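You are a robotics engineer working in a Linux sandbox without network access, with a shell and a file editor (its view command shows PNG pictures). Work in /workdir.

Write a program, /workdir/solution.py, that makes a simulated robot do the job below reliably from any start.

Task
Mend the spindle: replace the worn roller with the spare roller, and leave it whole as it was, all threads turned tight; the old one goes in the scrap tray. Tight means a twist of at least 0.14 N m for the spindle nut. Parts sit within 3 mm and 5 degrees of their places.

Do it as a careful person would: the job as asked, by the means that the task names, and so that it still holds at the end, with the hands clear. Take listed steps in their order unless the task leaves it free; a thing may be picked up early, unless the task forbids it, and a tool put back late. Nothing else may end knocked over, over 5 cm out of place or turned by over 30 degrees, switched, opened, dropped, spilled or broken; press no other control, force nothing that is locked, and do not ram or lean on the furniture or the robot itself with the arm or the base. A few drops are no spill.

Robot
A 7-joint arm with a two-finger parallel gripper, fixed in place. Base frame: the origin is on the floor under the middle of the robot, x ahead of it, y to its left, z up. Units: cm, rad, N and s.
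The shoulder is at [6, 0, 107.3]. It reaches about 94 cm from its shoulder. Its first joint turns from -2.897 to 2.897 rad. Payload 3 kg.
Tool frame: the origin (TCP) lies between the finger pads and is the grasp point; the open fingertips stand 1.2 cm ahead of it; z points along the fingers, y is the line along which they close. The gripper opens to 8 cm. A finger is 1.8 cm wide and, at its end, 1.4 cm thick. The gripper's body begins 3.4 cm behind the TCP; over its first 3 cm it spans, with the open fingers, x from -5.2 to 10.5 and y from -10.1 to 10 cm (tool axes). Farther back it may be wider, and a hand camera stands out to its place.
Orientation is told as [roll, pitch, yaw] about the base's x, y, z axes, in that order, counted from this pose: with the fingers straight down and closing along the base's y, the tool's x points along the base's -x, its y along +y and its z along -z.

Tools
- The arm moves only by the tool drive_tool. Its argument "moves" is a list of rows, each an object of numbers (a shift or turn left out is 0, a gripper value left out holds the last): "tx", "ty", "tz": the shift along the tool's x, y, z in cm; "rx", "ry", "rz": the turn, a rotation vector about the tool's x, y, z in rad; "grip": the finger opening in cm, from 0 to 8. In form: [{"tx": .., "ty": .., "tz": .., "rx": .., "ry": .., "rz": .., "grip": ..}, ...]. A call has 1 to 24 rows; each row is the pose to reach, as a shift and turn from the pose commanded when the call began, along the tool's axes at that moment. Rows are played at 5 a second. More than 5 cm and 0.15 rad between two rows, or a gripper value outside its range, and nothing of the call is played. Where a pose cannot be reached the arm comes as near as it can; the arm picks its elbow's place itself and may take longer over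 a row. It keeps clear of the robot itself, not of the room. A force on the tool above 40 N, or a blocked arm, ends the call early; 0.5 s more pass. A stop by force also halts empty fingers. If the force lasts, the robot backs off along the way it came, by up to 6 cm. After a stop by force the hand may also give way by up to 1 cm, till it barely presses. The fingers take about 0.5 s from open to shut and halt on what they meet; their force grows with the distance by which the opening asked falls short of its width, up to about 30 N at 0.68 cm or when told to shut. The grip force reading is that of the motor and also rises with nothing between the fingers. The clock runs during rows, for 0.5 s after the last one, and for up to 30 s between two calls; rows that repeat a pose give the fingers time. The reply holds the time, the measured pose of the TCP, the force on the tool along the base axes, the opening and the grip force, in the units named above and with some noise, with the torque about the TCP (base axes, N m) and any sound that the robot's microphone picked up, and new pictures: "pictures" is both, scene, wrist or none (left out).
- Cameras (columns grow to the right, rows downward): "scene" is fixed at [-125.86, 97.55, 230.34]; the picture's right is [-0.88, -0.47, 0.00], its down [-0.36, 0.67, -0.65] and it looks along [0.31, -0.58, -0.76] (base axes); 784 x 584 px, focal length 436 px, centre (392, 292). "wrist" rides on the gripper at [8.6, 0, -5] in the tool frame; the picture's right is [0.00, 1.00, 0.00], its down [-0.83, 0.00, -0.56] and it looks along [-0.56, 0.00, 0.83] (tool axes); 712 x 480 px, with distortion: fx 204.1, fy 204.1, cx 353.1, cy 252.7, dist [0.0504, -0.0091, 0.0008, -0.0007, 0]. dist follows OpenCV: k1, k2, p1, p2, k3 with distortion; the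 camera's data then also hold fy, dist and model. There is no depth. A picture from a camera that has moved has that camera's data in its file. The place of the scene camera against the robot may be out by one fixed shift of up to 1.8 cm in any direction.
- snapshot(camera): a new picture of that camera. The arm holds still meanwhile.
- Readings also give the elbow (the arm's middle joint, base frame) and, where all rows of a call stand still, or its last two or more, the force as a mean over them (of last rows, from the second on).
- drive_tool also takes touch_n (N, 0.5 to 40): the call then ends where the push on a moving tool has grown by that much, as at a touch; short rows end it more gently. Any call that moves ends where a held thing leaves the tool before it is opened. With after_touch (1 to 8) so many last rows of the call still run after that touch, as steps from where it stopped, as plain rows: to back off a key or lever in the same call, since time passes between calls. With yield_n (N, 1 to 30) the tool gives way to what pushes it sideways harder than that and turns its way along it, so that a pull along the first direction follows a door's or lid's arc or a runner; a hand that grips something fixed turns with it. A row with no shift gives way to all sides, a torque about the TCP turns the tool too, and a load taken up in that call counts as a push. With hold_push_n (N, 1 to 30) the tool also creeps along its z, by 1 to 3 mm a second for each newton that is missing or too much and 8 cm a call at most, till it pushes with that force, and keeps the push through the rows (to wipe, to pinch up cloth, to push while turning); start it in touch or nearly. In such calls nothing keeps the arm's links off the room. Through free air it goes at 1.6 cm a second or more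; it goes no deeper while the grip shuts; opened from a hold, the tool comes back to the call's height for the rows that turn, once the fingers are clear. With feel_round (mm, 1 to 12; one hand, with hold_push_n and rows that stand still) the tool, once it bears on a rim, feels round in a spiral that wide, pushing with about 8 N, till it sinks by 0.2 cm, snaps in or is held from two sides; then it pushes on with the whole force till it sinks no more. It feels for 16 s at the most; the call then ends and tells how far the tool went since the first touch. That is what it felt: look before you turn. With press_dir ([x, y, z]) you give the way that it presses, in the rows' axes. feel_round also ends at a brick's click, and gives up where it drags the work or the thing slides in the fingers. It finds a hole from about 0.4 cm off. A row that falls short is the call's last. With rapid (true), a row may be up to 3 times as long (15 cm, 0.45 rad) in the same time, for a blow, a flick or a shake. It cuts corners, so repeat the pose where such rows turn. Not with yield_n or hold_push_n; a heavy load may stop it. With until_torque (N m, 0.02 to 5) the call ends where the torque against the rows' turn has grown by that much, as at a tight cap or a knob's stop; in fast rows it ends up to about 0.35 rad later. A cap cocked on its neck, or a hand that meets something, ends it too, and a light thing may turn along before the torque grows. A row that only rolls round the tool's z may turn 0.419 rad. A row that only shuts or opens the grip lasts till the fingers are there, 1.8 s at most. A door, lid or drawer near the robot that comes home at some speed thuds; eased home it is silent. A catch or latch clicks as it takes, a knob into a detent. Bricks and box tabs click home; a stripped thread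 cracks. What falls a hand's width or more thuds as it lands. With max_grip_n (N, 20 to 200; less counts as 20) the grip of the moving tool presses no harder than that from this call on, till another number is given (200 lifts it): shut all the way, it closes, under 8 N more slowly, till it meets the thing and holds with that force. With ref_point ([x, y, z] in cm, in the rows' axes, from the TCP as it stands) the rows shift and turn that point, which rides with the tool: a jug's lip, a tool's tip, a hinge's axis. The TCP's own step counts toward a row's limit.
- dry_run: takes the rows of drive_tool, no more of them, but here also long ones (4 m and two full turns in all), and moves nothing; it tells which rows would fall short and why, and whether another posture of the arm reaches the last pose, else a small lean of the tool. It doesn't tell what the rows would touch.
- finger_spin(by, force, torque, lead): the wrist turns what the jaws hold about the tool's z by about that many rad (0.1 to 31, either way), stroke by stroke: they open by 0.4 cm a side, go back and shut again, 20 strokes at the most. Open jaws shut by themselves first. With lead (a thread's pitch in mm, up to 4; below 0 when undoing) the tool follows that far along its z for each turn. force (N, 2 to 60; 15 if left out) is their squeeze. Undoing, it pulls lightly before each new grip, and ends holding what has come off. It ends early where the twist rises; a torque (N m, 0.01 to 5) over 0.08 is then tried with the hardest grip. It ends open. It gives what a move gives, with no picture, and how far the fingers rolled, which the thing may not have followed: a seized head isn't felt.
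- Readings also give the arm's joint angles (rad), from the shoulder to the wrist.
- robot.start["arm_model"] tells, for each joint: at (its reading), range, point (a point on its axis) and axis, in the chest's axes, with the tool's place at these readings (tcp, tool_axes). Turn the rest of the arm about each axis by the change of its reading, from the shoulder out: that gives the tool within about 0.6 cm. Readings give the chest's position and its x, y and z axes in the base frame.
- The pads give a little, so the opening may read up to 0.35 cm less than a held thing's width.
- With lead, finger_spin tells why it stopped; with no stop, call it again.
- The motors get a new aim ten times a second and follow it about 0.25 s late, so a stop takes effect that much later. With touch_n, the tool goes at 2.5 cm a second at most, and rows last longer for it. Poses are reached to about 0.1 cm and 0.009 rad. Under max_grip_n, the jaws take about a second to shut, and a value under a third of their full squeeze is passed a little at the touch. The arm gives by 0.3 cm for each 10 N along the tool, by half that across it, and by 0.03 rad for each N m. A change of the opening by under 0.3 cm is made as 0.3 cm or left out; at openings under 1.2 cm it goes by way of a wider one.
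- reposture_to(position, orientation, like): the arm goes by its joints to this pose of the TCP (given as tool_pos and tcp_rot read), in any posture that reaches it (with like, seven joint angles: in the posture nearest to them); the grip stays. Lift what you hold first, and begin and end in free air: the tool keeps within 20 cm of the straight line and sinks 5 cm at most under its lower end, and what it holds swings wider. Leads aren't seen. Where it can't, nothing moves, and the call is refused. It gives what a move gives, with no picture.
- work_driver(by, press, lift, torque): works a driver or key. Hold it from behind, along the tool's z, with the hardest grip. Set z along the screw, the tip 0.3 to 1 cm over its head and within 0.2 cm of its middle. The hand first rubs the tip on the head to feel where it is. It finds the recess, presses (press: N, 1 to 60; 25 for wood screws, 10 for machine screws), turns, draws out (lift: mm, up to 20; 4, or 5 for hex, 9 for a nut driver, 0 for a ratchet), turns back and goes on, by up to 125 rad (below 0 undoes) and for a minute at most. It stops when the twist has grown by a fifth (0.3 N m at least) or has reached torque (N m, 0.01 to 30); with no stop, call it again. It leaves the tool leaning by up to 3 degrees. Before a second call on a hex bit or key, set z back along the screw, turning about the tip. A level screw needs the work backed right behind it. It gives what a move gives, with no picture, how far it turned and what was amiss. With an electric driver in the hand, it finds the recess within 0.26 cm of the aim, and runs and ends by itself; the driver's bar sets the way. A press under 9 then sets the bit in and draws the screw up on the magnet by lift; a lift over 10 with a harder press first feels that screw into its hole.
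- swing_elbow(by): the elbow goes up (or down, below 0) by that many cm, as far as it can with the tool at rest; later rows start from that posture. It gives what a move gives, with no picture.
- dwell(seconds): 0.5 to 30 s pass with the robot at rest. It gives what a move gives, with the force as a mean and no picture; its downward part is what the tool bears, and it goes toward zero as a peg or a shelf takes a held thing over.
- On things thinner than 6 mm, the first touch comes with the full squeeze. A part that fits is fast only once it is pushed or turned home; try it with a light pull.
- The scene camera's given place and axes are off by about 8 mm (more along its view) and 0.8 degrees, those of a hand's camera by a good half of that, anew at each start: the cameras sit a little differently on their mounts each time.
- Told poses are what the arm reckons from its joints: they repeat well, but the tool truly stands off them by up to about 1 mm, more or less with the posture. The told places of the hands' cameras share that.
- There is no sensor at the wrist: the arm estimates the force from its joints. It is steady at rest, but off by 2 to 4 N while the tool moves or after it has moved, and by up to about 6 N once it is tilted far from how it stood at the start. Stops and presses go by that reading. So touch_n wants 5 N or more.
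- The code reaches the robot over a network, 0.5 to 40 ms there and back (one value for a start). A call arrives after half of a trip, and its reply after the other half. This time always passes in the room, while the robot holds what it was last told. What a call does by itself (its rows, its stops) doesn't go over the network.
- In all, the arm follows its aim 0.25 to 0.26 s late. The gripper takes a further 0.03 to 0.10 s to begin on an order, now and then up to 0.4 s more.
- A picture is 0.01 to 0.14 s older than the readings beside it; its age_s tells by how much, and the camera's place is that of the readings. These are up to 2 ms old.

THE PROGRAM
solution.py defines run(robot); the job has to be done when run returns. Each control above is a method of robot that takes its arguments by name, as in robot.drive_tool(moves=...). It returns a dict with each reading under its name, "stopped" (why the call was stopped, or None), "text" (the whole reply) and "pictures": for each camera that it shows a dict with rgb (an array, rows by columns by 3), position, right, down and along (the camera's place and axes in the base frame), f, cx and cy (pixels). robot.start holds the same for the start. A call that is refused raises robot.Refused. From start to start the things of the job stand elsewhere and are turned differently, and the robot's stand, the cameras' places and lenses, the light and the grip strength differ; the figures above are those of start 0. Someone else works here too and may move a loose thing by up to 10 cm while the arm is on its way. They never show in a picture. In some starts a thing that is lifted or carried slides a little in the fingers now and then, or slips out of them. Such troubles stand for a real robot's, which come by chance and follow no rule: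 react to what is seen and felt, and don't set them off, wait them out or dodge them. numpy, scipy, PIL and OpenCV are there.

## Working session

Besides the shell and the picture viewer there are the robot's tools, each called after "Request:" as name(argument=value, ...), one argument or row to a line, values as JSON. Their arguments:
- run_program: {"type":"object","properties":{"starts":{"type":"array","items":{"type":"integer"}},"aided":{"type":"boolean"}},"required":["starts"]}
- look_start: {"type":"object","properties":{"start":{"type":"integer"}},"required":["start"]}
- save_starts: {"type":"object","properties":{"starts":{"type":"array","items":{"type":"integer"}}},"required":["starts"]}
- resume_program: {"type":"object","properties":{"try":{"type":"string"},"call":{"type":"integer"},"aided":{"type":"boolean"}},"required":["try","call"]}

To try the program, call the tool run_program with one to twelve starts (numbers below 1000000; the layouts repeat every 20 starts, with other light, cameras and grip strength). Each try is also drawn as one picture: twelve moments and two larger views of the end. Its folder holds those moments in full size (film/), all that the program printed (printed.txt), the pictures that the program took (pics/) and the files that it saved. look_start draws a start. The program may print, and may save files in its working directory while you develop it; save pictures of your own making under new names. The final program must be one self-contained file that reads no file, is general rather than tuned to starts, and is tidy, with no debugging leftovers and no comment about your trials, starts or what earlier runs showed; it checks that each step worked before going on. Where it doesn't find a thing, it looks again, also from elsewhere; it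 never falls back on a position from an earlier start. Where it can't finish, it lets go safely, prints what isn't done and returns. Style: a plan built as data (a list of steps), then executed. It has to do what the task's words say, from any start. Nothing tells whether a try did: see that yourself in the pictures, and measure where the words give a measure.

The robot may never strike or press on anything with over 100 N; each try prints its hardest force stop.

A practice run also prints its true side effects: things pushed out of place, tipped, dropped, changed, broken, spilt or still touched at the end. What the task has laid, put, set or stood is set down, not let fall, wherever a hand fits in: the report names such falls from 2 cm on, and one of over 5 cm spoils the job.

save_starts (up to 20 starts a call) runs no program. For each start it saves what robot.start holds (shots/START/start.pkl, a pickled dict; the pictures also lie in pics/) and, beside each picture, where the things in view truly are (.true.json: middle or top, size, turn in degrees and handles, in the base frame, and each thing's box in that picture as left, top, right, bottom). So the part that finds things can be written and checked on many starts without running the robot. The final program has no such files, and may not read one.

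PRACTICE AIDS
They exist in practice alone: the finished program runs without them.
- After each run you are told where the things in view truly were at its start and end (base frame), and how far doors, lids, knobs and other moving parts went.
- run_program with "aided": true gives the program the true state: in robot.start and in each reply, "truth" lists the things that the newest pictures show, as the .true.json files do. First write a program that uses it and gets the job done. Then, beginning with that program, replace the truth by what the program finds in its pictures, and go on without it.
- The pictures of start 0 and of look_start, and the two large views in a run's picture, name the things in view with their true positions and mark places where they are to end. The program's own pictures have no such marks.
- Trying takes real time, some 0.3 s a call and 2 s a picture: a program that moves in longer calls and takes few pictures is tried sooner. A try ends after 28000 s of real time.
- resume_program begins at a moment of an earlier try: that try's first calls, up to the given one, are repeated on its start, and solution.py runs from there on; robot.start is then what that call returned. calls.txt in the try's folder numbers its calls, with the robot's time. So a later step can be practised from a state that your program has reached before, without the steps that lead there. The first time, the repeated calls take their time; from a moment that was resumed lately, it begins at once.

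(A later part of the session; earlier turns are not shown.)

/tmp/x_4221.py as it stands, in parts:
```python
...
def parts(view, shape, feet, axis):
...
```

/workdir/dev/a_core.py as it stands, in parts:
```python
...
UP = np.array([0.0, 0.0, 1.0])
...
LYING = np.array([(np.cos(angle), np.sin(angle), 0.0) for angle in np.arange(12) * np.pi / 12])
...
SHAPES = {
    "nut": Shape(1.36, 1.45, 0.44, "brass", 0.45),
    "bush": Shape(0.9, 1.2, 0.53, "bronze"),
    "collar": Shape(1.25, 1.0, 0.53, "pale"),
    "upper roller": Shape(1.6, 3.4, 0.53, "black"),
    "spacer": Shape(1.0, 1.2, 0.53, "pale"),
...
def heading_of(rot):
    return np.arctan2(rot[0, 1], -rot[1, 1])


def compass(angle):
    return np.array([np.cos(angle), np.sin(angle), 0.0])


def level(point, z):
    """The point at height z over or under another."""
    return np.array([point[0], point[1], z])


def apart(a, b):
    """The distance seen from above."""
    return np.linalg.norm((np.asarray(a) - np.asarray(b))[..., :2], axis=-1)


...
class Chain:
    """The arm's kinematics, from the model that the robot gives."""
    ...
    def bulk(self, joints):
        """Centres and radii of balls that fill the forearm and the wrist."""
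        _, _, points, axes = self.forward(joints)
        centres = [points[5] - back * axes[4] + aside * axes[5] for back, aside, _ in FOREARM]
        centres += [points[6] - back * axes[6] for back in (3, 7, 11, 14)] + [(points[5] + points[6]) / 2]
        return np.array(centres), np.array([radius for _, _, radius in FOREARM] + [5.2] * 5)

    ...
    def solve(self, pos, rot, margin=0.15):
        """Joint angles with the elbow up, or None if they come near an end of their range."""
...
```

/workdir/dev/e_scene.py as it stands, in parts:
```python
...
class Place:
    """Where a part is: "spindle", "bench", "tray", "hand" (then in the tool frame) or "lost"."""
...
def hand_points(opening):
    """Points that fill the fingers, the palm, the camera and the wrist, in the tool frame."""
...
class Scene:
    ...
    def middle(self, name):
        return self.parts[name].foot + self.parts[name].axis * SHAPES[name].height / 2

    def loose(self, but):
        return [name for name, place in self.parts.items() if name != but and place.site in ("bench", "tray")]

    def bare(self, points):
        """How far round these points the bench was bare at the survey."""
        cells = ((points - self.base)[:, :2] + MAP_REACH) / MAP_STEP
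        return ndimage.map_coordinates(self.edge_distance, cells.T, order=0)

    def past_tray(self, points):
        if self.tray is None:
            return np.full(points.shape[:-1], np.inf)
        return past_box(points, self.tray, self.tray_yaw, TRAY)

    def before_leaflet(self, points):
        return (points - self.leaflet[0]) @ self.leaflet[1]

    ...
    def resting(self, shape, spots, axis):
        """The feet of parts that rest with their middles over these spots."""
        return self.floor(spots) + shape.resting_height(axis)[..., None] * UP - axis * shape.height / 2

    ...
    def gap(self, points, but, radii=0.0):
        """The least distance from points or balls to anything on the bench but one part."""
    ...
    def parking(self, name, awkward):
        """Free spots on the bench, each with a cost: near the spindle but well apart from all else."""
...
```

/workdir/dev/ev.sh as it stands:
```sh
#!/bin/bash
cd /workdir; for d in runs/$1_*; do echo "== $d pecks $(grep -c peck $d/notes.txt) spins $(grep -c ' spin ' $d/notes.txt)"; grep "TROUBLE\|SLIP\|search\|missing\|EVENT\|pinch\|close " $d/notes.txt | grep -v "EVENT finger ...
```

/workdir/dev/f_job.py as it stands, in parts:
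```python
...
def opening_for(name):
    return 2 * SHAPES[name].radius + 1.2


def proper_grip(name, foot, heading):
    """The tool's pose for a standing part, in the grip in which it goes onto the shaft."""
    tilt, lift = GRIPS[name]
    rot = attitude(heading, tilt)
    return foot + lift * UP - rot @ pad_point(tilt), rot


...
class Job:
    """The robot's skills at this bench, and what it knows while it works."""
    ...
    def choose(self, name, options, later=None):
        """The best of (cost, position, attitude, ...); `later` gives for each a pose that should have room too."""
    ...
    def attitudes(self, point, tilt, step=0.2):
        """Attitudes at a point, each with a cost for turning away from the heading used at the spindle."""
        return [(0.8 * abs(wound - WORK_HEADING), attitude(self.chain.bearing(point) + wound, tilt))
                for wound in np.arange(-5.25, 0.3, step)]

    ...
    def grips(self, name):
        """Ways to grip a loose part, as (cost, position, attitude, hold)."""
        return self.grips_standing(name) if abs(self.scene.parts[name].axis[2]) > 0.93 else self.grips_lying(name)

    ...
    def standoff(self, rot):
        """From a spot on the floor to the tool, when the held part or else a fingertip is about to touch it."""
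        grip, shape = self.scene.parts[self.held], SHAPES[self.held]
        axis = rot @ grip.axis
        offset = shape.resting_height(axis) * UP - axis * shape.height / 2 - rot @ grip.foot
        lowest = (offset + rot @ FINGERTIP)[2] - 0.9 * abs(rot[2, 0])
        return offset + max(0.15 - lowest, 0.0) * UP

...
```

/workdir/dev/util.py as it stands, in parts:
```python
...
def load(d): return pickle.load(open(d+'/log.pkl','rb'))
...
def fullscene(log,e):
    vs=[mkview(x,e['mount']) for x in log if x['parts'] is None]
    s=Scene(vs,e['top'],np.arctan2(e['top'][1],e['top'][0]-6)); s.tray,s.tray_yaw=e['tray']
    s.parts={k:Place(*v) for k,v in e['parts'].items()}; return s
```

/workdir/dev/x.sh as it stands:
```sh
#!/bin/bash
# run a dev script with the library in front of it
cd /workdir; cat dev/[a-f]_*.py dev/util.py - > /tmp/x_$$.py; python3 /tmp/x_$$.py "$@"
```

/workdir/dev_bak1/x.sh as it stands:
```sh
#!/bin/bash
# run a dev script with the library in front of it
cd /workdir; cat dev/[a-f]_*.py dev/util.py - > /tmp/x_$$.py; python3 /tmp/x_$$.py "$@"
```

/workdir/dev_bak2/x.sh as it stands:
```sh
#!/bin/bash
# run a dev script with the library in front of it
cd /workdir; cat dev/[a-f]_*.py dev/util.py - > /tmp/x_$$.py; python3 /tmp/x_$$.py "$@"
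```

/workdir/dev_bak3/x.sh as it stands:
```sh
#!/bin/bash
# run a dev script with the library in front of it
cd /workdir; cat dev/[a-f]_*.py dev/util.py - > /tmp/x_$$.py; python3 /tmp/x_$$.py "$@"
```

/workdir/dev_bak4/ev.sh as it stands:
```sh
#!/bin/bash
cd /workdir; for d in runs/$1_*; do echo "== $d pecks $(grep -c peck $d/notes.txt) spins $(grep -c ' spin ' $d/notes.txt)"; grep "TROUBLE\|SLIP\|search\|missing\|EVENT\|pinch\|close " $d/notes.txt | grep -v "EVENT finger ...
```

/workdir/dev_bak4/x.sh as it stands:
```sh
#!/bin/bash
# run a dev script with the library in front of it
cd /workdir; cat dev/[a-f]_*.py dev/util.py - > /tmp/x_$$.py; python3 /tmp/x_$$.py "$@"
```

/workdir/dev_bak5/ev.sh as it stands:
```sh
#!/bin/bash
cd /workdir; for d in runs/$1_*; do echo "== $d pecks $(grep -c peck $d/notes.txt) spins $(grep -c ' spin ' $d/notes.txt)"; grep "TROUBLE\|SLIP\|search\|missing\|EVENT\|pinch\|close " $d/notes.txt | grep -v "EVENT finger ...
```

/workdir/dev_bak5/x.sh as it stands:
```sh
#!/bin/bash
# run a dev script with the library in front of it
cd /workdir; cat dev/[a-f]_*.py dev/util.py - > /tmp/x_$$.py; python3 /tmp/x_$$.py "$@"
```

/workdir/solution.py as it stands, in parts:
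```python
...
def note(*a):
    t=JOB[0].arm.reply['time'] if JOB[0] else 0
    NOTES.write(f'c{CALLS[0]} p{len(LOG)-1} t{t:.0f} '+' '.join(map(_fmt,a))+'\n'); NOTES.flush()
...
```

Request:
run_program(
  starts=[718,800,801,802,803,804,805,806,807,808,809,810],
)

```text
start 718: the program ran to its end; ended at 898 s after 339 calls; force stops 0; side effects: none; picture: runs/028_start718/film.png
truly, at the start (base frame, cm): rubber roller middle [25.0, 65.2, 79.3], turned 0.0 degrees; nylon spacer middle [25.0, 65.2, 81.6], turned 0.0 degrees; spare roller middle [34.7, 66.4, 75.7], turned 11.0 degrees; nylon spacer middle [25.0, 65.2, 86.2], turned 0.0 degrees; rubber roller middle [25.0, 65.2, 88.5], turned 0.0 degrees; steel collar middle [25.0, 65.2, 90.7], turned 0.0 degrees; bronze bush middle [25.0, 65.2, 91.8], turned 0.0 degrees; spindle nut middle [25.0, 65.2, 93.1], turned 0.0 degrees; worn roller middle [25.0, 65.2, 83.9], turned 0.0 degrees; scrap tray top [29.3, 53.3, 74.4], turned 79.0 degrees; scrap tray middle [29.3, 53.3, 75.5], turned 79.0 degrees
truly, at the end (base frame, cm): rubber roller middle [25.0, 65.2, 79.3], turned 0.0 degrees; spare roller middle [25.0, 65.2, 83.9], turned -147.0 degrees; rubber roller middle [25.1, 65.2, 88.5], turned 0.0 degrees; steel collar middle [25.0, 65.2, 90.7], turned 0.0 degrees; bronze bush middle [25.0, 65.2, 91.8], turned -1.0 degrees; spindle nut middle [25.0, 65.2, 93.1], turned -2.0 degrees; worn roller middle [28.9, 53.3, 76.1], turned 4.0 degrees; scrap tray top [29.3, 53.3, 74.4], turned 79.0 degrees; scrap tray middle [29.3, 53.3, 75.5], turned 79.0 degrees
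truly, parts that move: brown mailer left inner wall turns from 90 (shut) to 0 (open) degrees: 0 at the start, 0 to 0 on the way, 0 at the end; brown mailer left wall top turns from 90 (shut) to 0 (open) degrees: 0 at the start, 0 to 0 on the way, 0 at the end
The spindle is mended.

start 800: the program ran to its end; ended at 1078 s after 361 calls; force stops 0; side effects: none; picture: runs/028_start800/film.png
truly, at the start (base frame, cm): rubber roller middle [42.6, 35.5, 79.3], turned -45.0 degrees; nylon spacer middle [42.6, 35.5, 81.6], turned -45.0 degrees; spare roller middle [51.5, 26.6, 75.7], turned -125.0 degrees; nylon spacer middle [42.6, 35.5, 86.2], turned -45.0 degrees; rubber roller middle [42.6, 35.5, 88.5], turned -45.0 degrees; steel collar middle [42.6, 35.5, 90.7], turned -45.0 degrees; bronze bush middle [42.6, 35.5, 91.8], turned -45.0 degrees; spindle nut middle [42.6, 35.5, 93.1], turned -45.0 degrees; worn roller middle [42.6, 35.5, 83.9], turned -45.0 degrees; scrap tray top [32.0, 46.1, 74.4], turned -45.0 degrees; jotter middle [59.5, 3.7, 74.8], turned -42.0 degrees
truly, at the end (base frame, cm): rubber roller middle [42.6, 35.5, 79.3], turned -45.0 degrees; spare roller middle [42.6, 35.5, 83.9], turned 119.0 degrees; rubber roller middle [42.6, 35.5, 88.5], turned -90.0 degrees; steel collar middle [42.5, 35.5, 90.7], turned -38.0 degrees; bronze bush middle [42.6, 35.5, 91.8], turned -37.0 degrees; spindle nut middle [42.6, 35.5, 93.1], turned 95.0 degrees; worn roller middle [31.6, 46.1, 76.1], turned -16.0 degrees; scrap tray top [32.0, 46.1, 74.4], turned -45.0 degrees; scrap tray middle [32.0, 46.1, 75.5], turned -45.0 degrees
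truly, parts that move: brown mailer left inner wall turns from 90 (shut) to 0 (open) degrees: 0 at the start, 0 to 0 on the way, 0 at the end; brown mailer left wall top turns from 90 (shut) to 0 (open) degrees: 0 at the start, 0 to 0 on the way, 0 at the end; brown mailer left outer wall turns from 90 (shut) to 0 (open) degrees: -0 at the start, -0 to -0 on the way, -0 at the end; brown mailer left back ear turns from 90 (shut) to 0 (open) degrees: 0 at the start, 0 to 0 on the way, 0 at the end; brown mailer left front ear turns from 90 (shut) to 0 (open) degrees: -0 at the start, -0 to -0 on the way, -0 at the end; brown mailer left lid wing turns from 90 (shut) to 0 (open) degrees: 0 at the start, 0 to 0 on the way, 0 at the end
The spindle is mended.

start 801: the program ran to its end; ended at 913 s after 330 calls; force stops 0; side effects: none; picture: runs/028_start801/film.png
truly, at the start (base frame, cm): rubber roller middle [14.3, 56.7, 79.3], turned -45.0 degrees; spare roller middle [33.4, 38.1, 75.7], turned 23.0 degrees; rubber roller middle [14.3, 56.7, 88.5], turned -45.0 degrees; steel collar middle [14.3, 56.7, 90.7], turned -45.0 degrees; spindle nut middle [14.3, 56.7, 93.1], turned -45.0 degrees; worn roller middle [14.3, 56.7, 83.9], turned -45.0 degrees; scrap tray top [3.7, 67.3, 74.4], turned -45.0 degrees
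truly, at the end (base frame, cm): rubber roller middle [14.3, 56.7, 79.3], turned -45.0 degrees; spare roller middle [14.3, 56.7, 83.9], turned 51.0 degrees; rubber roller middle [14.3, 56.7, 88.5], turned -45.0 degrees; steel collar middle [14.3, 56.7, 90.7], turned -46.0 degrees; bronze bush middle [14.3, 56.7, 91.8], turned -46.0 degrees; spindle nut middle [14.3, 56.7, 93.1], turned -66.0 degrees; worn roller middle [3.5, 67.1, 76.1], turned -35.0 degrees; scrap tray top [3.7, 67.3, 74.4], turned -45.0 degrees; scrap tray middle [3.7, 67.3, 75.5], turned -45.0 degrees
truly, parts that move: brown mailer left inner wall turns from 90 (shut) to 0 (open) degrees: 0 at the start, 0 to 0 on the way, 0 at the end; brown mailer left wall top turns from 90 (shut) to 0 (open) degrees: 0 at the start, 0 to 0 on the way, 0 at the end; brown mailer left outer wall turns from 90 (shut) to 0 (open) degrees: -0 at the start, -0 to -0 on the way, -0 at the end; brown mailer left back ear turns from 90 (shut) to 0 (open) degrees: 0 at the start, 0 to 0 on the way, 0 at the end
The spindle is mended.

start 802: the program ran to its end; ended at 1000 s after 371 calls; force stops 0; side effects: none; picture: runs/028_start802/film.png
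truly, at the start (base frame, cm): rubber roller middle [0.0, 70.2, 79.3], turned 0.0 degrees; nylon spacer middle [0.0, 70.2, 81.6], turned 0.0 degrees; spare roller middle [10.5, 75.7, 75.7], turned 52.0 degrees; nylon spacer middle [0.0, 70.2, 86.2], turned 0.0 degrees; rubber roller middle [0.0, 70.2, 88.5], turned 0.0 degrees; steel collar middle [0.0, 70.2, 90.7], turned 0.0 degrees; bronze bush middle [0.0, 70.2, 91.8], turned 0.0 degrees; spindle nut middle [0.0, 70.2, 93.1], turned 0.0 degrees; worn roller middle [0.0, 70.2, 83.9], turned 0.0 degrees; scrap tray top [-0.9, 59.4, 74.4], turned -162.0 degrees; scrap tray middle [-0.9, 59.4, 75.5], turned -162.0 degrees
truly, at the end (base frame, cm): rubber roller middle [0.0, 70.2, 79.3], turned 0.0 degrees; spare roller middle [0.0, 70.2, 83.9], turned -81.0 degrees; rubber roller middle [0.0, 70.2, 88.5], turned 1.0 degrees; steel collar middle [0.0, 70.2, 90.7], turned 0.0 degrees; bronze bush middle [0.0, 70.2, 91.8], turned 2.0 degrees; spindle nut middle [0.0, 70.2, 93.1], turned 140.0 degrees; worn roller middle [-1.1, 59.6, 76.1], turned -10.0 degrees; scrap tray top [-0.9, 59.5, 74.4], turned -162.0 degrees; scrap tray middle [-0.9, 59.5, 75.5], turned -162.0 degrees
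truly, parts that move: brown mailer left inner wall turns from 90 (shut) to 0 (open) degrees: 0 at the start, 0 to 0 on the way, 0 at the end; brown mailer left wall top turns from 90 (shut) to 0 (open) degrees: 0 at the start, 0 to 0 on the way, 0 at the end; brown mailer left outer wall turns from 90 (shut) to 0 (open) degrees: -0 at the start, -0 to -0 on the way, -0 at the end; brown mailer left front ear turns from 90 (shut) to 0 (open) degrees: -0 at the start, -0 to -0 on the way, -0 at the end
The spindle is mended.

start 803: the program ran to its end; ended at 906 s after 344 calls; force stops 0; side effects: none; picture: runs/028_start803/film.png
truly, at the start (base frame, cm): rubber roller middle [63.8, 35.5, 79.3], turned -45.0 degrees; spare roller middle [54.4, 42.9, 75.7], turned -141.0 degrees; rubber roller middle [63.8, 35.5, 88.5], turned -45.0 degrees; steel collar middle [63.8, 35.5, 90.7], turned -45.0 degrees; bronze bush middle [63.8, 35.5, 91.8], turned -45.0 degrees; spindle nut middle [63.8, 35.5, 93.1], turned -45.0 degrees; worn roller middle [63.8, 35.5, 83.9], turned -45.0 degrees; scrap tray top [78.1, 26.9, 74.4], turned -145.0 degrees
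truly, at the end (base frame, cm): rubber roller middle [63.8, 35.5, 79.3], turned -43.0 degrees; spare roller middle [63.8, 35.5, 83.9], turned -160.0 degrees; rubber roller middle [63.8, 35.5, 88.5], turned -44.0 degrees; steel collar middle [63.7, 35.5, 90.7], turned -46.0 degrees; bronze bush middle [63.8, 35.5, 91.8], turned -49.0 degrees; spindle nut middle [63.8, 35.5, 93.1], turned -45.0 degrees; worn roller middle [77.7, 26.9, 76.1], turned -20.0 degrees; scrap tray top [78.1, 26.9, 74.4], turned -145.0 degrees; scrap tray middle [78.1, 26.9, 75.5], turned -145.0 degrees; leaflet middle [93.9, 47.3, 87.3], turned -44.0 degrees; diary middle [89.1, 12.0, 74.8], turned -47.0 degrees; planner middle [97.4, 20.4, 74.8], turned -41.0 degrees; jotter middle [80.8, 3.7, 74.8], turned -42.0 degrees
truly, parts that move: brown mailer left inner wall turns from 90 (shut) to 0 (open) degrees: 0 at the start, 0 to 0 on the way, 0 at the end; brown mailer left wall top turns from 90 (shut) to 0 (open) degrees: 0 at the start, 0 to 0 on the way, 0 at the end; brown mailer left outer wall turns from 90 (shut) to 0 (open) degrees: -0 at the start, -0 to -0 on the way, -0 at the end; brown mailer left back ear turns from 90 (shut) to 0 (open) degrees: 0 at the start, 0 to 0 on the way, 0 at the end; brown mailer left lid wing turns from 90 (shut) to 0 (open) degrees: 0 at the start, 0 to 0 on the way, 0 at the end
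The spindle is mended.

start 804: the program ran to its end; ended at 959 s after 373 calls; force stops 0; side effects: none; picture: runs/028_start804/film.png
truly, at the start (base frame, cm): rubber roller middle [63.8, 42.6, 79.3], turned -45.0 degrees; spare roller middle [68.0, 49.4, 75.7], turned 29.0 degrees; rubber roller middle [63.8, 42.6, 88.5], turned -45.0 degrees; steel collar middle [63.8, 42.6, 90.7], turned -45.0 degrees; bronze bush middle [63.8, 42.6, 91.8], turned -45.0 degrees; spindle nut middle [63.8, 42.6, 93.1], turned -45.0 degrees; worn roller middle [63.8, 42.6, 83.9], turned -45.0 degrees; scrap tray top [53.2, 53.2, 74.4], turned -45.0 degrees; scrap tray middle [53.2, 53.2, 75.5], turned -45.0 degrees
truly, at the end (base frame, cm): rubber roller middle [63.8, 42.6, 79.3], turned -45.0 degrees; spare roller middle [63.8, 42.6, 83.9], turned 44.0 degrees; rubber roller middle [63.8, 42.6, 88.5], turned -36.0 degrees; steel collar middle [63.7, 42.6, 90.7], turned -44.0 degrees; bronze bush middle [63.8, 42.6, 91.8], turned -45.0 degrees; spindle nut middle [63.8, 42.6, 93.1], turned 93.0 degrees; worn roller middle [53.0, 53.0, 76.1], turned -22.0 degrees; scrap tray top [53.2, 53.2, 74.4], turned -45.0 degrees; scrap tray middle [53.2, 53.2, 75.5], turned -45.0 degrees
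truly, parts that move: brown mailer left inner wall turns from 90 (shut) to 0 (open) degrees: 0 at the start, 0 to 0 on the way, 0 at the end; brown mailer left wall top turns from 90 (shut) to 0 (open) degrees: 0 at the start, 0 to 0 on the way, 0 at the end; brown mailer left outer wall turns from 90 (shut) to 0 (open) degrees: -0 at the start, -0 to -0 on the way, -0 at the end; brown mailer left back ear turns from 90 (shut) to 0 (open) degrees: 0 at the start, 0 to 0 on the way, 0 at the end; brown mailer left front ear turns from 90 (shut) to 0 (open) degrees: -0 at the start, -0 to -0 on the way, -0 at the end
The spindle is mended.

start 805: the program ran to its end; ended at 971 s after 352 calls; force stops 0; side effects: none; picture: runs/028_start805/film.png
truly, at the start (base frame, cm): rubber roller middle [35.5, 63.8, 79.3], turned -45.0 degrees; spare roller middle [46.4, 53.9, 75.7], turned -108.0 degrees; nylon spacer middle [35.5, 63.8, 86.2], turned -45.0 degrees; rubber roller middle [35.5, 63.8, 88.5], turned -45.0 degrees; steel collar middle [35.5, 63.8, 90.7], turned -45.0 degrees; bronze bush middle [35.5, 63.8, 91.8], turned -45.0 degrees; spindle nut middle [35.5, 63.8, 93.1], turned -45.0 degrees; worn roller middle [35.5, 63.8, 83.9], turned -45.0 degrees; scrap tray top [24.9, 74.4, 74.4], turned -45.0 degrees
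truly, at the end (base frame, cm): rubber roller middle [35.5, 63.8, 79.3], turned -45.0 degrees; spare roller middle [35.5, 63.8, 83.9], turned -104.0 degrees; rubber roller middle [35.5, 63.8, 88.5], turned -45.0 degrees; steel collar middle [35.5, 63.8, 90.7], turned -44.0 degrees; bronze bush middle [35.5, 63.8, 91.8], turned -45.0 degrees; spindle nut middle [35.5, 63.8, 93.1], turned 131.0 degrees; worn roller middle [24.8, 74.2, 76.1], turned -35.0 degrees; scrap tray top [24.9, 74.4, 74.4], turned -45.0 degrees; scrap tray middle [24.9, 74.4, 75.5], turned -45.0 degrees
truly, parts that move: brown mailer left inner wall turns from 90 (shut) to 0 (open) degrees: 0 at the start, 0 to 0 on the way, 0 at the end; brown mailer left outer wall turns from 90 (shut) to 0 (open) degrees: -0 at the start, -0 to -0 on the way, -0 at the end; brown mailer left front ear turns from 90 (shut) to 0 (open) degrees: -0 at the start, -0 to -0 on the way, -0 at the end; brown mailer left back ear turns from 90 (shut) to 0 (open) degrees: 0 at the start, 0 to 0 on the way, 0 at the end; brown mailer left wall top turns from 90 (shut) to 0 (open) degrees: 0 at the start, 0 to 0 on the way, 0 at the end; brown mailer left lid wing turns from 90 (shut) to 0 (open) degrees: 0 at the start, 0 to 0 on the way, 0 at the end
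The spindle is mended.

start 806: the program ran to its end; ended at 886 s after 328 calls; force stops 0; side effects: none; picture: runs/028_start806/film.png
truly, at the start (base frame, cm): rubber roller middle [20.0, 70.2, 79.3], turned 0.0 degrees; nylon spacer middle [20.0, 70.2, 81.6], turned 0.0 degrees; spare roller middle [8.9, 71.4, 75.7], turned -105.0 degrees; nylon spacer middle [20.0, 70.2, 86.2], turned 0.0 degrees; rubber roller middle [20.0, 70.2, 88.5], turned 0.0 degrees; steel collar middle [20.0, 70.2, 90.7], turned 0.0 degrees; bronze bush middle [20.0, 70.2, 91.8], turned 0.0 degrees; spindle nut middle [20.0, 70.2, 93.1], turned 0.0 degrees; worn roller middle [20.0, 70.2, 83.9], turned 0.0 degrees; scrap tray top [36.7, 72.5, 74.4], turned 154.0 degrees
truly, at the end (base frame, cm): rubber roller middle [20.0, 70.2, 79.3], turned 0.0 degrees; spare roller middle [20.0, 70.2, 83.9], turned -115.0 degrees; rubber roller middle [20.0, 70.2, 88.5], turned 0.0 degrees; steel collar middle [20.0, 70.2, 90.7], turned 0.0 degrees; bronze bush middle [20.0, 70.2, 91.8], turned -3.0 degrees; spindle nut middle [20.0, 70.2, 93.1], turned -5.0 degrees; worn roller middle [36.4, 72.5, 76.1], turned 24.0 degrees; scrap tray top [36.7, 72.5, 74.4], turned 154.0 degrees; scrap tray middle [36.7, 72.5, 75.5], turned 154.0 degrees; leaflet middle [33.9, 102.6, 87.3], turned 9.0 degrees; diary middle [54.5, 71.5, 74.8], turned -2.0 degrees; jotter middle [54.5, 59.7, 74.8], turned 3.0 degrees; planner middle [54.5, 83.3, 74.8], turned 4.0 degrees
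truly, parts that move: brown mailer left inner wall turns from 90 (shut) to 0 (open) degrees: 0 at the start, 0 to 0 on the way, 0 at the end; brown mailer left wall top turns from 90 (shut) to 0 (open) degrees: 0 at the start, 0 to 0 on the way, 0 at the end; brown mailer left outer wall turns from 90 (shut) to 0 (open) degrees: -0 at the start, -0 to -0 on the way, -0 at the end; brown mailer left front ear turns from 90 (shut) to 0 (open) degrees: -0 at the start, -0 to -0 on the way, -0 at the end; brown mailer left back ear turns from 90 (shut) to 0 (open) degrees: 0 at the start, 0 to 0 on the way, 0 at the end
The spindle is mended.

start 807: the program ran to its end; ended at 987 s after 339 calls; force stops 0; side effects: none; picture: runs/028_start807/film.png
truly, at the start (base frame, cm): rubber roller middle [53.2, -60.2, 79.3], turned -135.0 degrees; spare roller middle [45.8, -55.4, 75.7], turned -160.0 degrees; nylon spacer middle [53.2, -60.2, 86.2], turned -135.0 degrees; rubber roller middle [53.2, -60.2, 88.5], turned -135.0 degrees; steel collar middle [53.2, -60.2, 90.7], turned -135.0 degrees; bronze bush middle [53.2, -60.2, 91.8], turned -135.0 degrees; spindle nut middle [53.2, -60.2, 93.1], turned -135.0 degrees; worn roller middle [53.2, -60.2, 83.9], turned -135.0 degrees; scrap tray top [63.8, -49.6, 74.4], turned -135.0 degrees
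truly, at the end (base frame, cm): rubber roller middle [53.2, -60.2, 79.3], turned -135.0 degrees; spare roller middle [53.2, -60.3, 83.9], turned -164.0 degrees; rubber roller middle [53.2, -60.2, 88.5], turned -135.0 degrees; steel collar middle [53.2, -60.3, 90.7], turned -135.0 degrees; bronze bush middle [53.2, -60.2, 91.8], turned -135.0 degrees; spindle nut middle [53.2, -60.2, 93.1], turned 31.0 degrees; worn roller middle [63.7, -49.4, 76.1], turned -113.0 degrees; scrap tray top [63.8, -49.7, 74.4], turned -135.0 degrees; scrap tray middle [63.8, -49.7, 75.5], turned -135.0 degrees
truly, parts that move: brown mailer left inner wall turns from 90 (shut) to 0 (open) degrees: 0 at the start, 0 to 0 on the way, 0 at the end; brown mailer left wall top turns from 90 (shut) to 0 (open) degrees: 0 at the start, 0 to 0 on the way, 0 at the end; brown mailer left outer wall turns from 90 (shut) to 0 (open) degrees: -0 at the start, -0 to -0 on the way, -0 at the end; brown mailer left front ear turns from 90 (shut) to 0 (open) degrees: -0 at the start, -0 to -0 on the way, -0 at the end; brown mailer left back ear turns from 90 (shut) to 0 (open) degrees: 0 at the start, 0 to 0 on the way, 0 at the end
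The spindle is mended.

start 808: the program ran to its end; ended at 928 s after 348 calls; force stops 0; side effects: none; picture: runs/028_start808/film.png
truly, at the start (base frame, cm): rubber roller middle [49.6, -56.7, 79.3], turned -135.0 degrees; nylon spacer middle [49.6, -56.7, 81.6], turned -135.0 degrees; spare roller middle [25.7, -57.7, 75.7], turned -150.0 degrees; nylon spacer middle [49.6, -56.7, 86.2], turned -135.0 degrees; rubber roller middle [49.6, -56.7, 88.5], turned -135.0 degrees; steel collar middle [49.6, -56.7, 90.7], turned -135.0 degrees; bronze bush middle [49.6, -56.7, 91.8], turned -135.0 degrees; spindle nut middle [49.6, -56.7, 93.1], turned -135.0 degrees; worn roller middle [49.6, -56.7, 83.9], turned -135.0 degrees; scrap tray top [60.2, -46.1, 74.4], turned -135.0 degrees
truly, at the end (base frame, cm): rubber roller middle [49.6, -56.7, 79.3], turned -135.0 degrees; spare roller middle [49.6, -56.7, 83.9], turned -148.0 degrees; rubber roller middle [49.6, -56.7, 88.5], turned -132.0 degrees; steel collar middle [49.6, -56.7, 90.7], turned -135.0 degrees; bronze bush middle [49.7, -56.7, 91.8], turned -116.0 degrees; spindle nut middle [49.6, -56.7, 93.1], turned 29.0 degrees; worn roller middle [60.1, -46.0, 76.1], turned -111.0 degrees; scrap tray top [60.3, -46.1, 74.4], turned -135.0 degrees; scrap tray middle [60.3, -46.1, 75.5], turned -135.0 degrees
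truly, parts that move: brown mailer left inner wall turns from 90 (shut) to 0 (open) degrees: 0 at the start, 0 to 0 on the way, 0 at the end; brown mailer left wall top turns from 90 (shut) to 0 (open) degrees: 0 at the start, 0 to 0 on the way, 0 at the end; brown mailer left outer wall turns from 90 (shut) to 0 (open) degrees: -0 at the start, -0 to -0 on the way, -0 at the end; brown mailer left front ear turns from 90 (shut) to 0 (open) degrees: -0 at the start, -0 to -0 on the way, -0 at the end; brown mailer left back ear turns from 90 (shut) to 0 (open) degrees: 0 at the start, 0 to 0 on the way, 0 at the end
The spindle is mended.

start 809: the program ran to its end; ended at 1001 s after 342 calls; force stops 0; side effects: none; picture: runs/028_start809/film.png
truly, at the start (base frame, cm): rubber roller middle [20.0, 70.2, 79.3], turned 0.0 degrees; spare roller middle [10.7, 70.9, 75.7], turned -131.0 degrees; rubber roller middle [20.0, 70.2, 88.5], turned 0.0 degrees; steel collar middle [20.0, 70.2, 90.7], turned 0.0 degrees; bronze bush middle [20.0, 70.2, 91.8], turned 0.0 degrees; spindle nut middle [20.0, 70.2, 93.1], turned 0.0 degrees; worn roller middle [20.0, 70.2, 83.9], turned 0.0 degrees; scrap tray top [21.8, 59.9, 74.4], turned -88.0 degrees
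truly, at the end (base frame, cm): rubber roller middle [20.0, 70.2, 79.3], turned 0.0 degrees; spare roller middle [20.0, 70.2, 83.9], turned -133.0 degrees; rubber roller middle [20.0, 70.2, 88.5], turned 1.0 degrees; steel collar middle [20.0, 70.2, 90.7], turned -1.0 degrees; bronze bush middle [20.0, 70.2, 91.8], turned -18.0 degrees; spindle nut middle [20.0, 70.2, 93.1], turned -4.0 degrees; worn roller middle [21.5, 59.9, 76.1], turned 8.0 degrees; scrap tray top [21.8, 59.9, 74.4], turned -88.0 degrees; scrap tray middle [21.8, 59.9, 75.5], turned -88.0 degrees
truly, parts that move: brown mailer left inner wall turns from 90 (shut) to 0 (open) degrees: 0 at the start, 0 to 0 on the way, 0 at the end; brown mailer left wall top turns from 90 (shut) to 0 (open) degrees: 0 at the start, 0 to 0 on the way, 0 at the end; brown mailer left outer wall turns from 90 (shut) to 0 (open) degrees: -0 at the start, -0 to -0 on the way, -0 at the end; brown mailer left front ear turns from 90 (shut) to 0 (open) degrees: -0 at the start, -0 to -0 on the way, -0 at the end; brown mailer left back ear turns from 90 (shut) to 0 (open) degrees: 0 at the start, 0 to 0 on the way, 0 at the end
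The spindle is mended.

start 810: the program ran to its end; ended at 927 s after 360 calls; force stops 0; side effects: none; picture: runs/028_start810/film.png
truly, at the start (base frame, cm): rubber roller middle [35.5, 56.7, 79.3], turned -45.0 degrees; spare roller middle [50.1, 44.9, 75.7], turned 6.0 degrees; rubber roller middle [35.5, 56.7, 88.5], turned -45.0 degrees; steel collar middle [35.5, 56.7, 90.7], turned -45.0 degrees; bronze bush middle [35.5, 56.7, 91.8], turned -45.0 degrees; spindle nut middle [35.5, 56.7, 93.1], turned -45.0 degrees; worn roller middle [35.5, 56.7, 83.9], turned -45.0 degrees; scrap tray top [24.9, 67.3, 74.4], turned -45.0 degrees
truly, at the end (base frame, cm): rubber roller middle [35.5, 56.7, 79.3], turned -45.0 degrees; spare roller middle [35.5, 56.7, 83.9], turned 17.0 degrees; rubber roller middle [35.5, 56.7, 88.5], turned -45.0 degrees; steel collar middle [35.5, 56.7, 90.7], turned -44.0 degrees; bronze bush middle [35.5, 56.7, 91.8], turned -45.0 degrees; spindle nut middle [35.5, 56.7, 93.1], turned -24.0 degrees; worn roller middle [24.5, 67.3, 76.1], turned -33.0 degrees; scrap tray top [24.9, 67.4, 74.4], turned -45.0 degrees; scrap tray middle [24.9, 67.4, 75.5], turned -45.0 degrees
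truly, parts that move: brown mailer left inner wall turns from 90 (shut) to 0 (open) degrees: 0 at the start, 0 to 0 on the way, 0 at the end; brown mailer left wall top turns from 90 (shut) to 0 (open) degrees: 0 at the start, 0 to 0 on the way, 0 at the end; brown mailer left outer wall turns from 90 (shut) to 0 (open) degrees: -0 at the start, -0 to -0 on the way, -0 at the end; brown mailer left front ear turns from 90 (shut) to 0 (open) degrees: -0 at the start, -0 to -0 on the way, -0 at the end; brown mailer left back ear turns from 90 (shut) to 0 (open) degrees: 0 at the start, 0 to 0 on the way, 0 at the end
The spindle is mended.
```

```bash
cd /workdir && dev/ev.sh 028 2>&1 | tail -80; grep "upper" runs/028_start718/notes.txt | cut -c1-160; grep -h TROUBLE runs/028_*/notes.txt
```

```text
== runs/028_start718 pecks 7 spins 6
== runs/028_start800 pecks 8 spins 6
c235 p45 t700 search upper roller 0.720 [31.72 23.43 74.02] [0.00 0.00 1.00]
== runs/028_start801 pecks 7 spins 6
== runs/028_start802 pecks 7 spins 6
c278 p45 t700 pinch collar 2.430
c309 p50 t750 close nut -0.049 [0.88 -0.95 0.00] [0.00 0.00 1.00]
c316 p53 t757 search nut 0.582 [-20.90 71.36 73.80] [0.00 0.00 1.00]
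== runs/028_start803 pecks 7 spins 6
c80 p17 t312 SLIP bush [62.25 50.48 90.64]
c88 p20 t319 search bush 0.625 [62.69 50.54 73.88] [0.00 0.00 1.00]
c262 p47 t644 pinch collar 2.510
== runs/028_start804 pecks 7 spins 6
c80 p13 t308 SLIP nut [68.32 30.51 96.72]
c90 p16 t317 search nut 0.683 [68.69 29.71 73.99] [0.00 0.00 1.00]
c134 p23 t413 SLIP upper roller [63.75 42.59 93.81]
c162 p28 t478 SLIP spacer [44.10 41.09 96.97]
c172 p31 t486 search spacer 0.771 [43.45 41.09 73.99] [0.00 0.00 1.00]
== runs/028_start805 pecks 7 spins 6
c177 p35 t537 close spare roller 0.010 [0.67 -0.97 0.00] [0.00 0.00 1.00]
c187 p38 t551 search spare roller 0.619 [51.51 53.61 73.96] [0.00 0.00 1.00]
== runs/028_start806 pecks 7 spins 6
== runs/028_start807 pecks 7 spins 6
== runs/028_start808 pecks 7 spins 6
c279 p49 t671 search bush 0.665 [32.74 -48.69 74.04] [0.00 0.00 1.00]
== runs/028_start809 pecks 7 spins 6
c190 p37 t597 SLIP spacer [10.87 69.42 97.02]
c198 p40 t604 search spacer 0.667 [9.20 69.31 74.08] [0.00 0.00 1.00]
== runs/028_start810 pecks 7 spins 6
c117 p22 t367 choose upper roller 5.979 [16.15 77.14 77.71] -1.205 0.000 []
c119 p23 t371 choose upper roller 5.979 [16.15 77.14 77.71] -1.205 0.000 []
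c121 p23 t384 set down upper roller [-0.03 0.10 -0.01] [-1.60 -0.20 -0.90]
c124 p24 t387 close upper roller 0.708 [0.04 -0.05 0.00] [0.00 0.00 1.00]
c223 p38 t571 choose upper roller -1.917 [16.15 77.19 77.63] -1.205 0.000 [(0.0, 3.2, np.True_)]
c227 p39 t575 choose upper roller -1.917 [16.15 77.19 77.63] -1.205 0.000 [(0.0, 3.2, np.True_)]
c230 p40 t583 close upper roller 0.718 [-0.01 0.04 0.00] [0.00 0.00 1.00]
c230 p40 t583 choose upper roller -1.897 [16.14 77.23 77.63] -1.205 0.000 [(0.0, 3.2, np.True_)]
c241 p40 t602 peck upper roller [0.03 0.03 -0.00] False -2.210 [0.40 -1.90 0.60] 0.000
c243 p40 t607 seated upper roller -0.030 [1.10 -1.50 0.20]
c247 p41 t610 on spindle upper roller [0.55 -0.06 -0.03]
```

```bash
cd /workdir && nproc && cat > /tmp/mc.py <<'EOF'
import multiprocessing as mp
def trial(d):
    L=load(d); log=L['log']; rng=np.random.default_rng(abs(hash(d))%1000); out=[]
    base=None
    for name in ('spare roller','spacer','upper roller','collar','bush','nut'):
        es=[e for e in log if e['tag']=='pick' and e['parts'][name][0]=='bench']
        es=[e for e in es if np.argmin([apart(e['pos'],e['parts'][k][1]) if e['parts'][k][0]=='bench' else 99 for k in SHAPES])==list(SHAPES).index(name)]
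        if not es: continue
        e=es[0]
        if base is None: base=fullscene(log,e)
        j=Job.__new__(Job); j.chain=Chain(L['start']); j.scene=s=base; s.tray,s.tray_yaw=e['tray']; j.held=None
        shape=SHAPES[name]
        for k in range(6):
            s.parts={k:Place(*v) for k,v in e['parts'].items()}; j.blocked=[]; j.awkward=[]
            for _ in range(200):
                spot=s.parts[name].foot+compass(rng.uniform(0,7))*rng.uniform(3,10); spot=level(spot,s.base[2])
                if s.bare(spot[None])[0]>shape.radius and s.before_leaflet(spot)>shape.radius+0.5 and s.past_tray(spot)>shape.radius+0.3 and all(apart(spot,s.middle(o))>shape.radius+SHAPES[o].radius+0.5 for o in s.loose(name)): break
            else: continue
            axis=UP if k<4 else compass(rng.uniform(0,7))
            s.parts[name]=Place('bench',s.resting(shape,spot,axis),axis)
            res='loop'; first=spot
            for it in range(8):
                try: pos,rot,hold=j.choose(name,j.grips(name))
                except NoRoom: res='noroom pick'; break
                if hold.proper: res='ok'; break
                place=hold.place; j.held=name; j.hold=hold
                ax,half=place.axis@rot,shape.height/2
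                mid=((place.foot-pos)@rot+half*ax)*[1,0,1]; s.parts[name]=Place('hand',mid-half*ax,ax)
                j.awkward.append(place.foot)
                ways=[(c,j.standoff(r),r) for c,r in j.attitudes(s.base,hold.tilt)]
                o=[(c+m,sp+off,r,sp) for c,sp in s.parking(name,j.awkward) for m,off,r in ways]
                try: pos,rot,sp=j.choose(name,o,lambda _,axes,spot: proper_grip(name,spot,heading_of(axes)))
                except NoRoom: res='noroom park'; j.held=None; break
                a=rot@ax; j.held=None
                a=UP if abs(a[2])>0.75 else level(a,0)/apart(a,0*UP)
                s.parts[name]=Place('bench',s.resting(shape,sp,a),a,heading_of(rot))
            out.append((d[-3:],name,'stand' if k<4 else 'lie',res,it,np.round(first-s.base,1)[:2].tolist(),round(float(s.before_leaflet(first)),1),round(float(s.past_tray(first)),1),round(float(apart(first,j.chain.shoulder)),1)))
    return out
ds=sorted(glob.glob('runs/028_start8*'))+sorted(glob.glob('runs/027_start71[1-9]'))
with mp.Pool(4) as p: R=sum(p.map(trial,ds,1),[])
from collections import Counter
print(Counter((r[2],r[3],r[4]) for r in R))
for r in R:
    if r[3]!='ok' or r[4]>2: print(r)
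EOF
OMP_NUM_THREADS=1 timeout 570 dev/x.sh < /tmp/mc.py
```

```text
2
```

```bash
cd /workdir && pkill -f /tmp/x_ ; sed -i 's/mp.Pool(4)/mp.Pool(2)/' /tmp/mc.py && (OMP_NUM_THREADS=1 OPENBLAS_NUM_THREADS=1 dev/x.sh < /tmp/mc.py > /tmp/mc.out 2>&1; cat /tmp/mc.out)
```

```text
Still running in the background as job /tmp/bash_jobs.1000/abdd7ea75d88 (pid 9383).
```

```bash
cat /tmp/mc.out
```

```text
Counter({('stand', 'ok', 0): 402, ('lie', 'ok', 1): 184, ('stand', 'ok', 1): 40, ('lie', 'ok', 2): 28, ('lie', 'noroom pick', 0): 10, ('stand', 'noroom pick', 0): 2})
('800', 'spare roller', 'lie', 'noroom pick', 0, [12.5, 0.4], 3.6, 17.9, 60.7)
('800', 'bush', 'lie', 'noroom pick', 0, [5.5, 13.6], 1.7, 8.5, 64.6)
('802', 'spare roller', 'lie', 'noroom pick', 0, [11.8, 15.3], 7.3, 15.4, 85.8)
('802', 'spare roller', 'lie', 'noroom pick', 0, [11.7, 13.7], 8.6, 14.8, 84.2)
('802', 'nut', 'lie', 'noroom pick', 0, [-6.4, 8.8], 14.2, 15.1, 80.0)
('802', 'nut', 'lie', 'noroom pick', 0, [-7.9, 7.7], 15.2, 14.6, 79.2)
('804', 'spare roller', 'stand', 'noroom pick', 0, [13.9, 7.1], 5.4, 14.0, 87.2)
('804', 'spare roller', 'lie', 'noroom pick', 0, [8.8, 9.5], 7.3, 8.7, 84.5)
('807', 'spacer', 'stand', 'noroom pick', 0, [-6.3, -19.3], 11.8, 27.4, 89.3)
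('717', 'spacer', 'lie', 'noroom pick', 0, [25.6, 6.5], 4.0, 22.7, 91.0)
('718', 'spare roller', 'lie', 'noroom pick', 0, [5.0, 10.1], 5.4, 16.0, 79.0)
('719', 'bush', 'lie', 'noroom pick', 0, [2.6, -9.0], 20.5, 17.5, 61.5)
```

```bash
cd /workdir && cat > /tmp/nr.py <<'EOF'
from collections import Counter
cases=[('028_start800','spare roller',0,[12.5,0.4]),('028_start800','bush',0,[5.5,13.6]),('028_start802','spare roller',0,[11.8,15.3]),('028_start802','nut',0,[-6.4,8.8]),('028_start804','spare roller',1,[13.9,7.1]),('028_start804','spare roller',0,[8.8,9.5]),('028_start807','spacer',1,[-6.3,-19.3]),('027_start717','spacer',0,[25.6,6.5]),('027_start718','spare roller',0,[5,10.1]),('027_start719','bush',0,[2.6,-9.0])]
for d,name,stand,off in cases:
    L=load('runs/'+d); log=L['log']
    es=[e for e in log if e['tag']=='pick' and e['parts'][name][0]=='bench']
    e=[e for e in es if np.argmin([apart(e['pos'],e['parts'][k][1]) if e['parts'][k][0]=='bench' else 99 for k in SHAPES])==list(SHAPES).index(name)][0]
    j=Job.__new__(Job); j.chain=Chain(L['start']); j.scene=s=fullscene(log,e); j.held=None; j.blocked=[]; shape=SHAPES[name]
    spot=s.base+[*off,0]; print(d,name,stand,'dist',round(float(apart(spot,j.chain.shoulder)),1),'shoulder',j.chain.shoulder)
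    for axis in ([UP] if stand else LYING[::2]):
        s.parts[name]=Place('bench',s.resting(shape,spot,axis),axis); C=Counter(); bestroom=-9
        for cost,pos,rot,hold in j.grips(name):
            room=s.gap(pos+hand_points(opening_for(name))@rot.T,name)
            jt=j.chain.solve(pos,rot); ab=j.chain.solve(level(pos,s.top[2]+4.5),rot)
            if jt is None: C['reach'+('' if j.chain.solve(pos,rot,0.05) is None else '~')]+=1; continue
            if ab is None: C['above']+=1; continue
            c,r=j.chain.bulk(jt); r2=s.gap(c,name,r)-1
            bestroom=max(bestroom,min(room,r2))
            C['hand' if room<0.3 else 'arm' if r2<=0.3 else 'OK']+=1
        print('   ',axis,dict(C),round(bestroom,2))
EOF
dev/x.sh < /tmp/nr.py
```

```text
028_start800 spare roller 0 dist 60.8 shoulder [  6.02  -0.02 107.3 ]
    [1. 0. 0.] {'hand': 53, 'reach': 6, 'OK': 1} 0.43
    [0.866 0.5   0.   ] {'hand': 40, 'reach': 10, 'reach~': 2, 'arm': 8} 0.0
    [0.5   0.866 0.   ] {'hand': 34, 'reach': 10, 'above': 4, 'arm': 8, 'reach~': 4} 0.0
    [0. 1. 0.] {'reach': 12, 'hand': 46, 'OK': 2} 0.43
    [-0.5    0.866  0.   ] {'reach': 8, 'hand': 44, 'reach~': 4, 'arm': 4} 0.0
    [-0.866  0.5    0.   ] {'reach': 8, 'hand': 44, 'arm': 4, 'above': 2, 'reach~': 2} 0.0
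028_start800 bush 0 dist 64.6 shoulder [  6.02  -0.02 107.3 ]
    [1. 0. 0.] {'hand': 50, 'reach': 10} 0.18
    [0.866 0.5   0.   ] {'hand': 44, 'reach': 8, 'arm': 8} 0.17
    [0.5   0.866 0.   ] {'hand': 42, 'reach': 18} 0.0
    [0. 1. 0.] {'reach': 20, 'hand': 40} 0.18
    [-0.5    0.866  0.   ] {'reach': 10, 'hand': 46, 'arm': 4} 0.17
    [-0.866  0.5    0.   ] {'reach': 12, 'hand': 48} 0.0
028_start802 spare roller 0 dist 85.7 shoulder [  6.01   0.   107.31]
    [1. 0. 0.] {'reach': 56, 'arm': 4} -4.56
    [0.866 0.5   0.   ] {'reach': 60} -9
    [0.5   0.866 0.   ] {'reach': 54, 'arm': 2, 'hand': 4} -3.45
    [0. 1. 0.] {'reach': 52, 'arm': 8} -4.56
    [-0.5    0.866  0.   ] {'reach': 60} -9
    [-0.866  0.5    0.   ] {'reach': 57, 'arm': 1, 'hand': 2} -3.45
028_start802 nut 0 dist 80.0 shoulder [  6.01   0.   107.31]
    [1. 0. 0.] {'reach': 33, 'hand': 7} -2.08
    [0.866 0.5   0.   ] {'reach': 28, 'hand': 10, 'OK': 2} 1.15
    [0.5   0.866 0.   ] {'reach': 24, 'hand': 14, 'above': 2} 0.0
    [0. 1. 0.] {'reach': 33, 'hand': 7} -2.08
    [-0.5    0.866  0.   ] {'reach': 28, 'hand': 10, 'OK': 2} 1.15
    [-0.866  0.5    0.   ] {'reach': 24, 'hand': 14, 'above': 2} 0.0
028_start804 spare roller 1 dist 87.2 shoulder [  5.99   0.   107.31]
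    [0. 0. 1.] {'reach': 477, 'arm': 5, 'hand': 19, 'reach~': 3} -3.73
028_start804 spare roller 0 dist 84.5 shoulder [  5.99   0.   107.31]
    [1. 0. 0.] {'reach': 46, 'hand': 10, 'arm': 4} -1.59
    [0.866 0.5   0.   ] {'reach': 48, 'hand': 12} -3.3
    [0.5   0.866 0.   ] {'reach': 56, 'hand': 4} -4.0
    [0. 1. 0.] {'reach': 50, 'hand': 8, 'arm': 2} -1.59
    [-0.5    0.866  0.   ] {'reach': 54, 'hand': 6} -3.3
    [-0.866  0.5    0.   ] {'reach': 58, 'hand': 2} -4.0
028_start807 spacer 1 dist 89.4 shoulder [  6.01   0.01 107.29]
    [0. 0. 1.] {'reach': 504} -9
027_start717 spacer 0 dist 91.0 shoulder [  6.01  -0.01 107.3 ]
    [1. 0. 0.] {'reach': 60} -9
    [0.866 0.5   0.   ] {'reach': 60} -9
    [0.5   0.866 0.   ] {'reach': 60} -9
    [0. 1. 0.] {'reach': 60} -9
    [-0.5    0.866  0.   ] {'reach': 60} -9
    [-0.866  0.5    0.   ] {'reach': 60} -9
027_start718 spare roller 0 dist 79.0 shoulder [  6.     0.01 107.32]
    [1. 0. 0.] {'reach': 28, 'hand': 29, 'arm': 3} 0.0
    [0.866 0.5   0.   ] {'reach': 26, 'hand': 12, 'arm': 20, 'above': 2} -2.42
    [0.5   0.866 0.   ] {'reach': 24, 'hand': 36} 0.0
    [0. 1. 0.] {'reach': 32, 'hand': 22, 'arm': 6} 0.0
    [-0.5    0.866  0.   ] {'reach': 28, 'hand': 12, 'arm': 16, 'above': 4} -2.42
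    [-0.866  0.5    0.   ] {'reach': 24, 'hand': 36} 0.0
027_start719 bush 0 dist 61.5 shoulder [  6.    -0.02 107.3 ]
    [1. 0. 0.] {'hand': 48, 'reach': 6, 'OK': 6} 0.74
    [0.866 0.5   0.   ] {'hand': 42, 'reach': 16, 'above': 2} 0.0
    [0.5   0.866 0.   ] {'hand': 42, 'reach': 10, 'OK': 8} 0.96
    [0. 1. 0.] {'reach': 12, 'hand': 36, 'OK': 12} 0.74
    [-0.5    0.866  0.   ] {'reach': 14, 'hand': 45, 'above': 1} 0.0
    [-0.866  0.5    0.   ] {'reach': 8, 'OK': 4, 'hand': 48} 0.96
```

```bash
cd /workdir && cat > dev/h_makeshift.py <<'EOF'

# harness: the first pick of each part is in a makeshift grip
_gs=Job.grips_standing; _DONE=set(); _co=Job.close_on
def _g(self,name):
    for o in _gs(self,name):
        if name in _DONE or not o[3].proper: yield o
Job.grips_standing=_g
def _c2(self,name,hold):
    _co(self,name,hold)
    if hold.place.site=='bench': _DONE.add(name); note('HOLD',name,hold.tilt,hold.proper)
Job.close_on=_c2
EOF
cat dev/build.sh; dev/build.sh dev/h_makeshift.py; tail -12 solution.py
```

```text
#!/bin/bash
cd /workdir; cat dev/[a-f]_*.py dev/z_debug.py $@ > solution.py; python3 -m py_compile solution.py
    finally: pickle.dump(dict(log=LOG,start={k:v for k,v in robot.start.items() if k!='pictures'}),open('log.pkl','wb'))

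# harness: the first pick of each part is in a makeshift grip
_gs=Job.grips_standing; _DONE=set(); _co=Job.close_on
def _g(self,name):
    for o in _gs(self,name):
        if name in _DONE or not o[3].proper: yield o
Job.grips_standing=_g
def _c2(self,name,hold):
    _co(self,name,hold)
    if hold.place.site=='bench': _DONE.add(name); note('HOLD',name,hold.tilt,hold.proper)
Job.close_on=_c2
```

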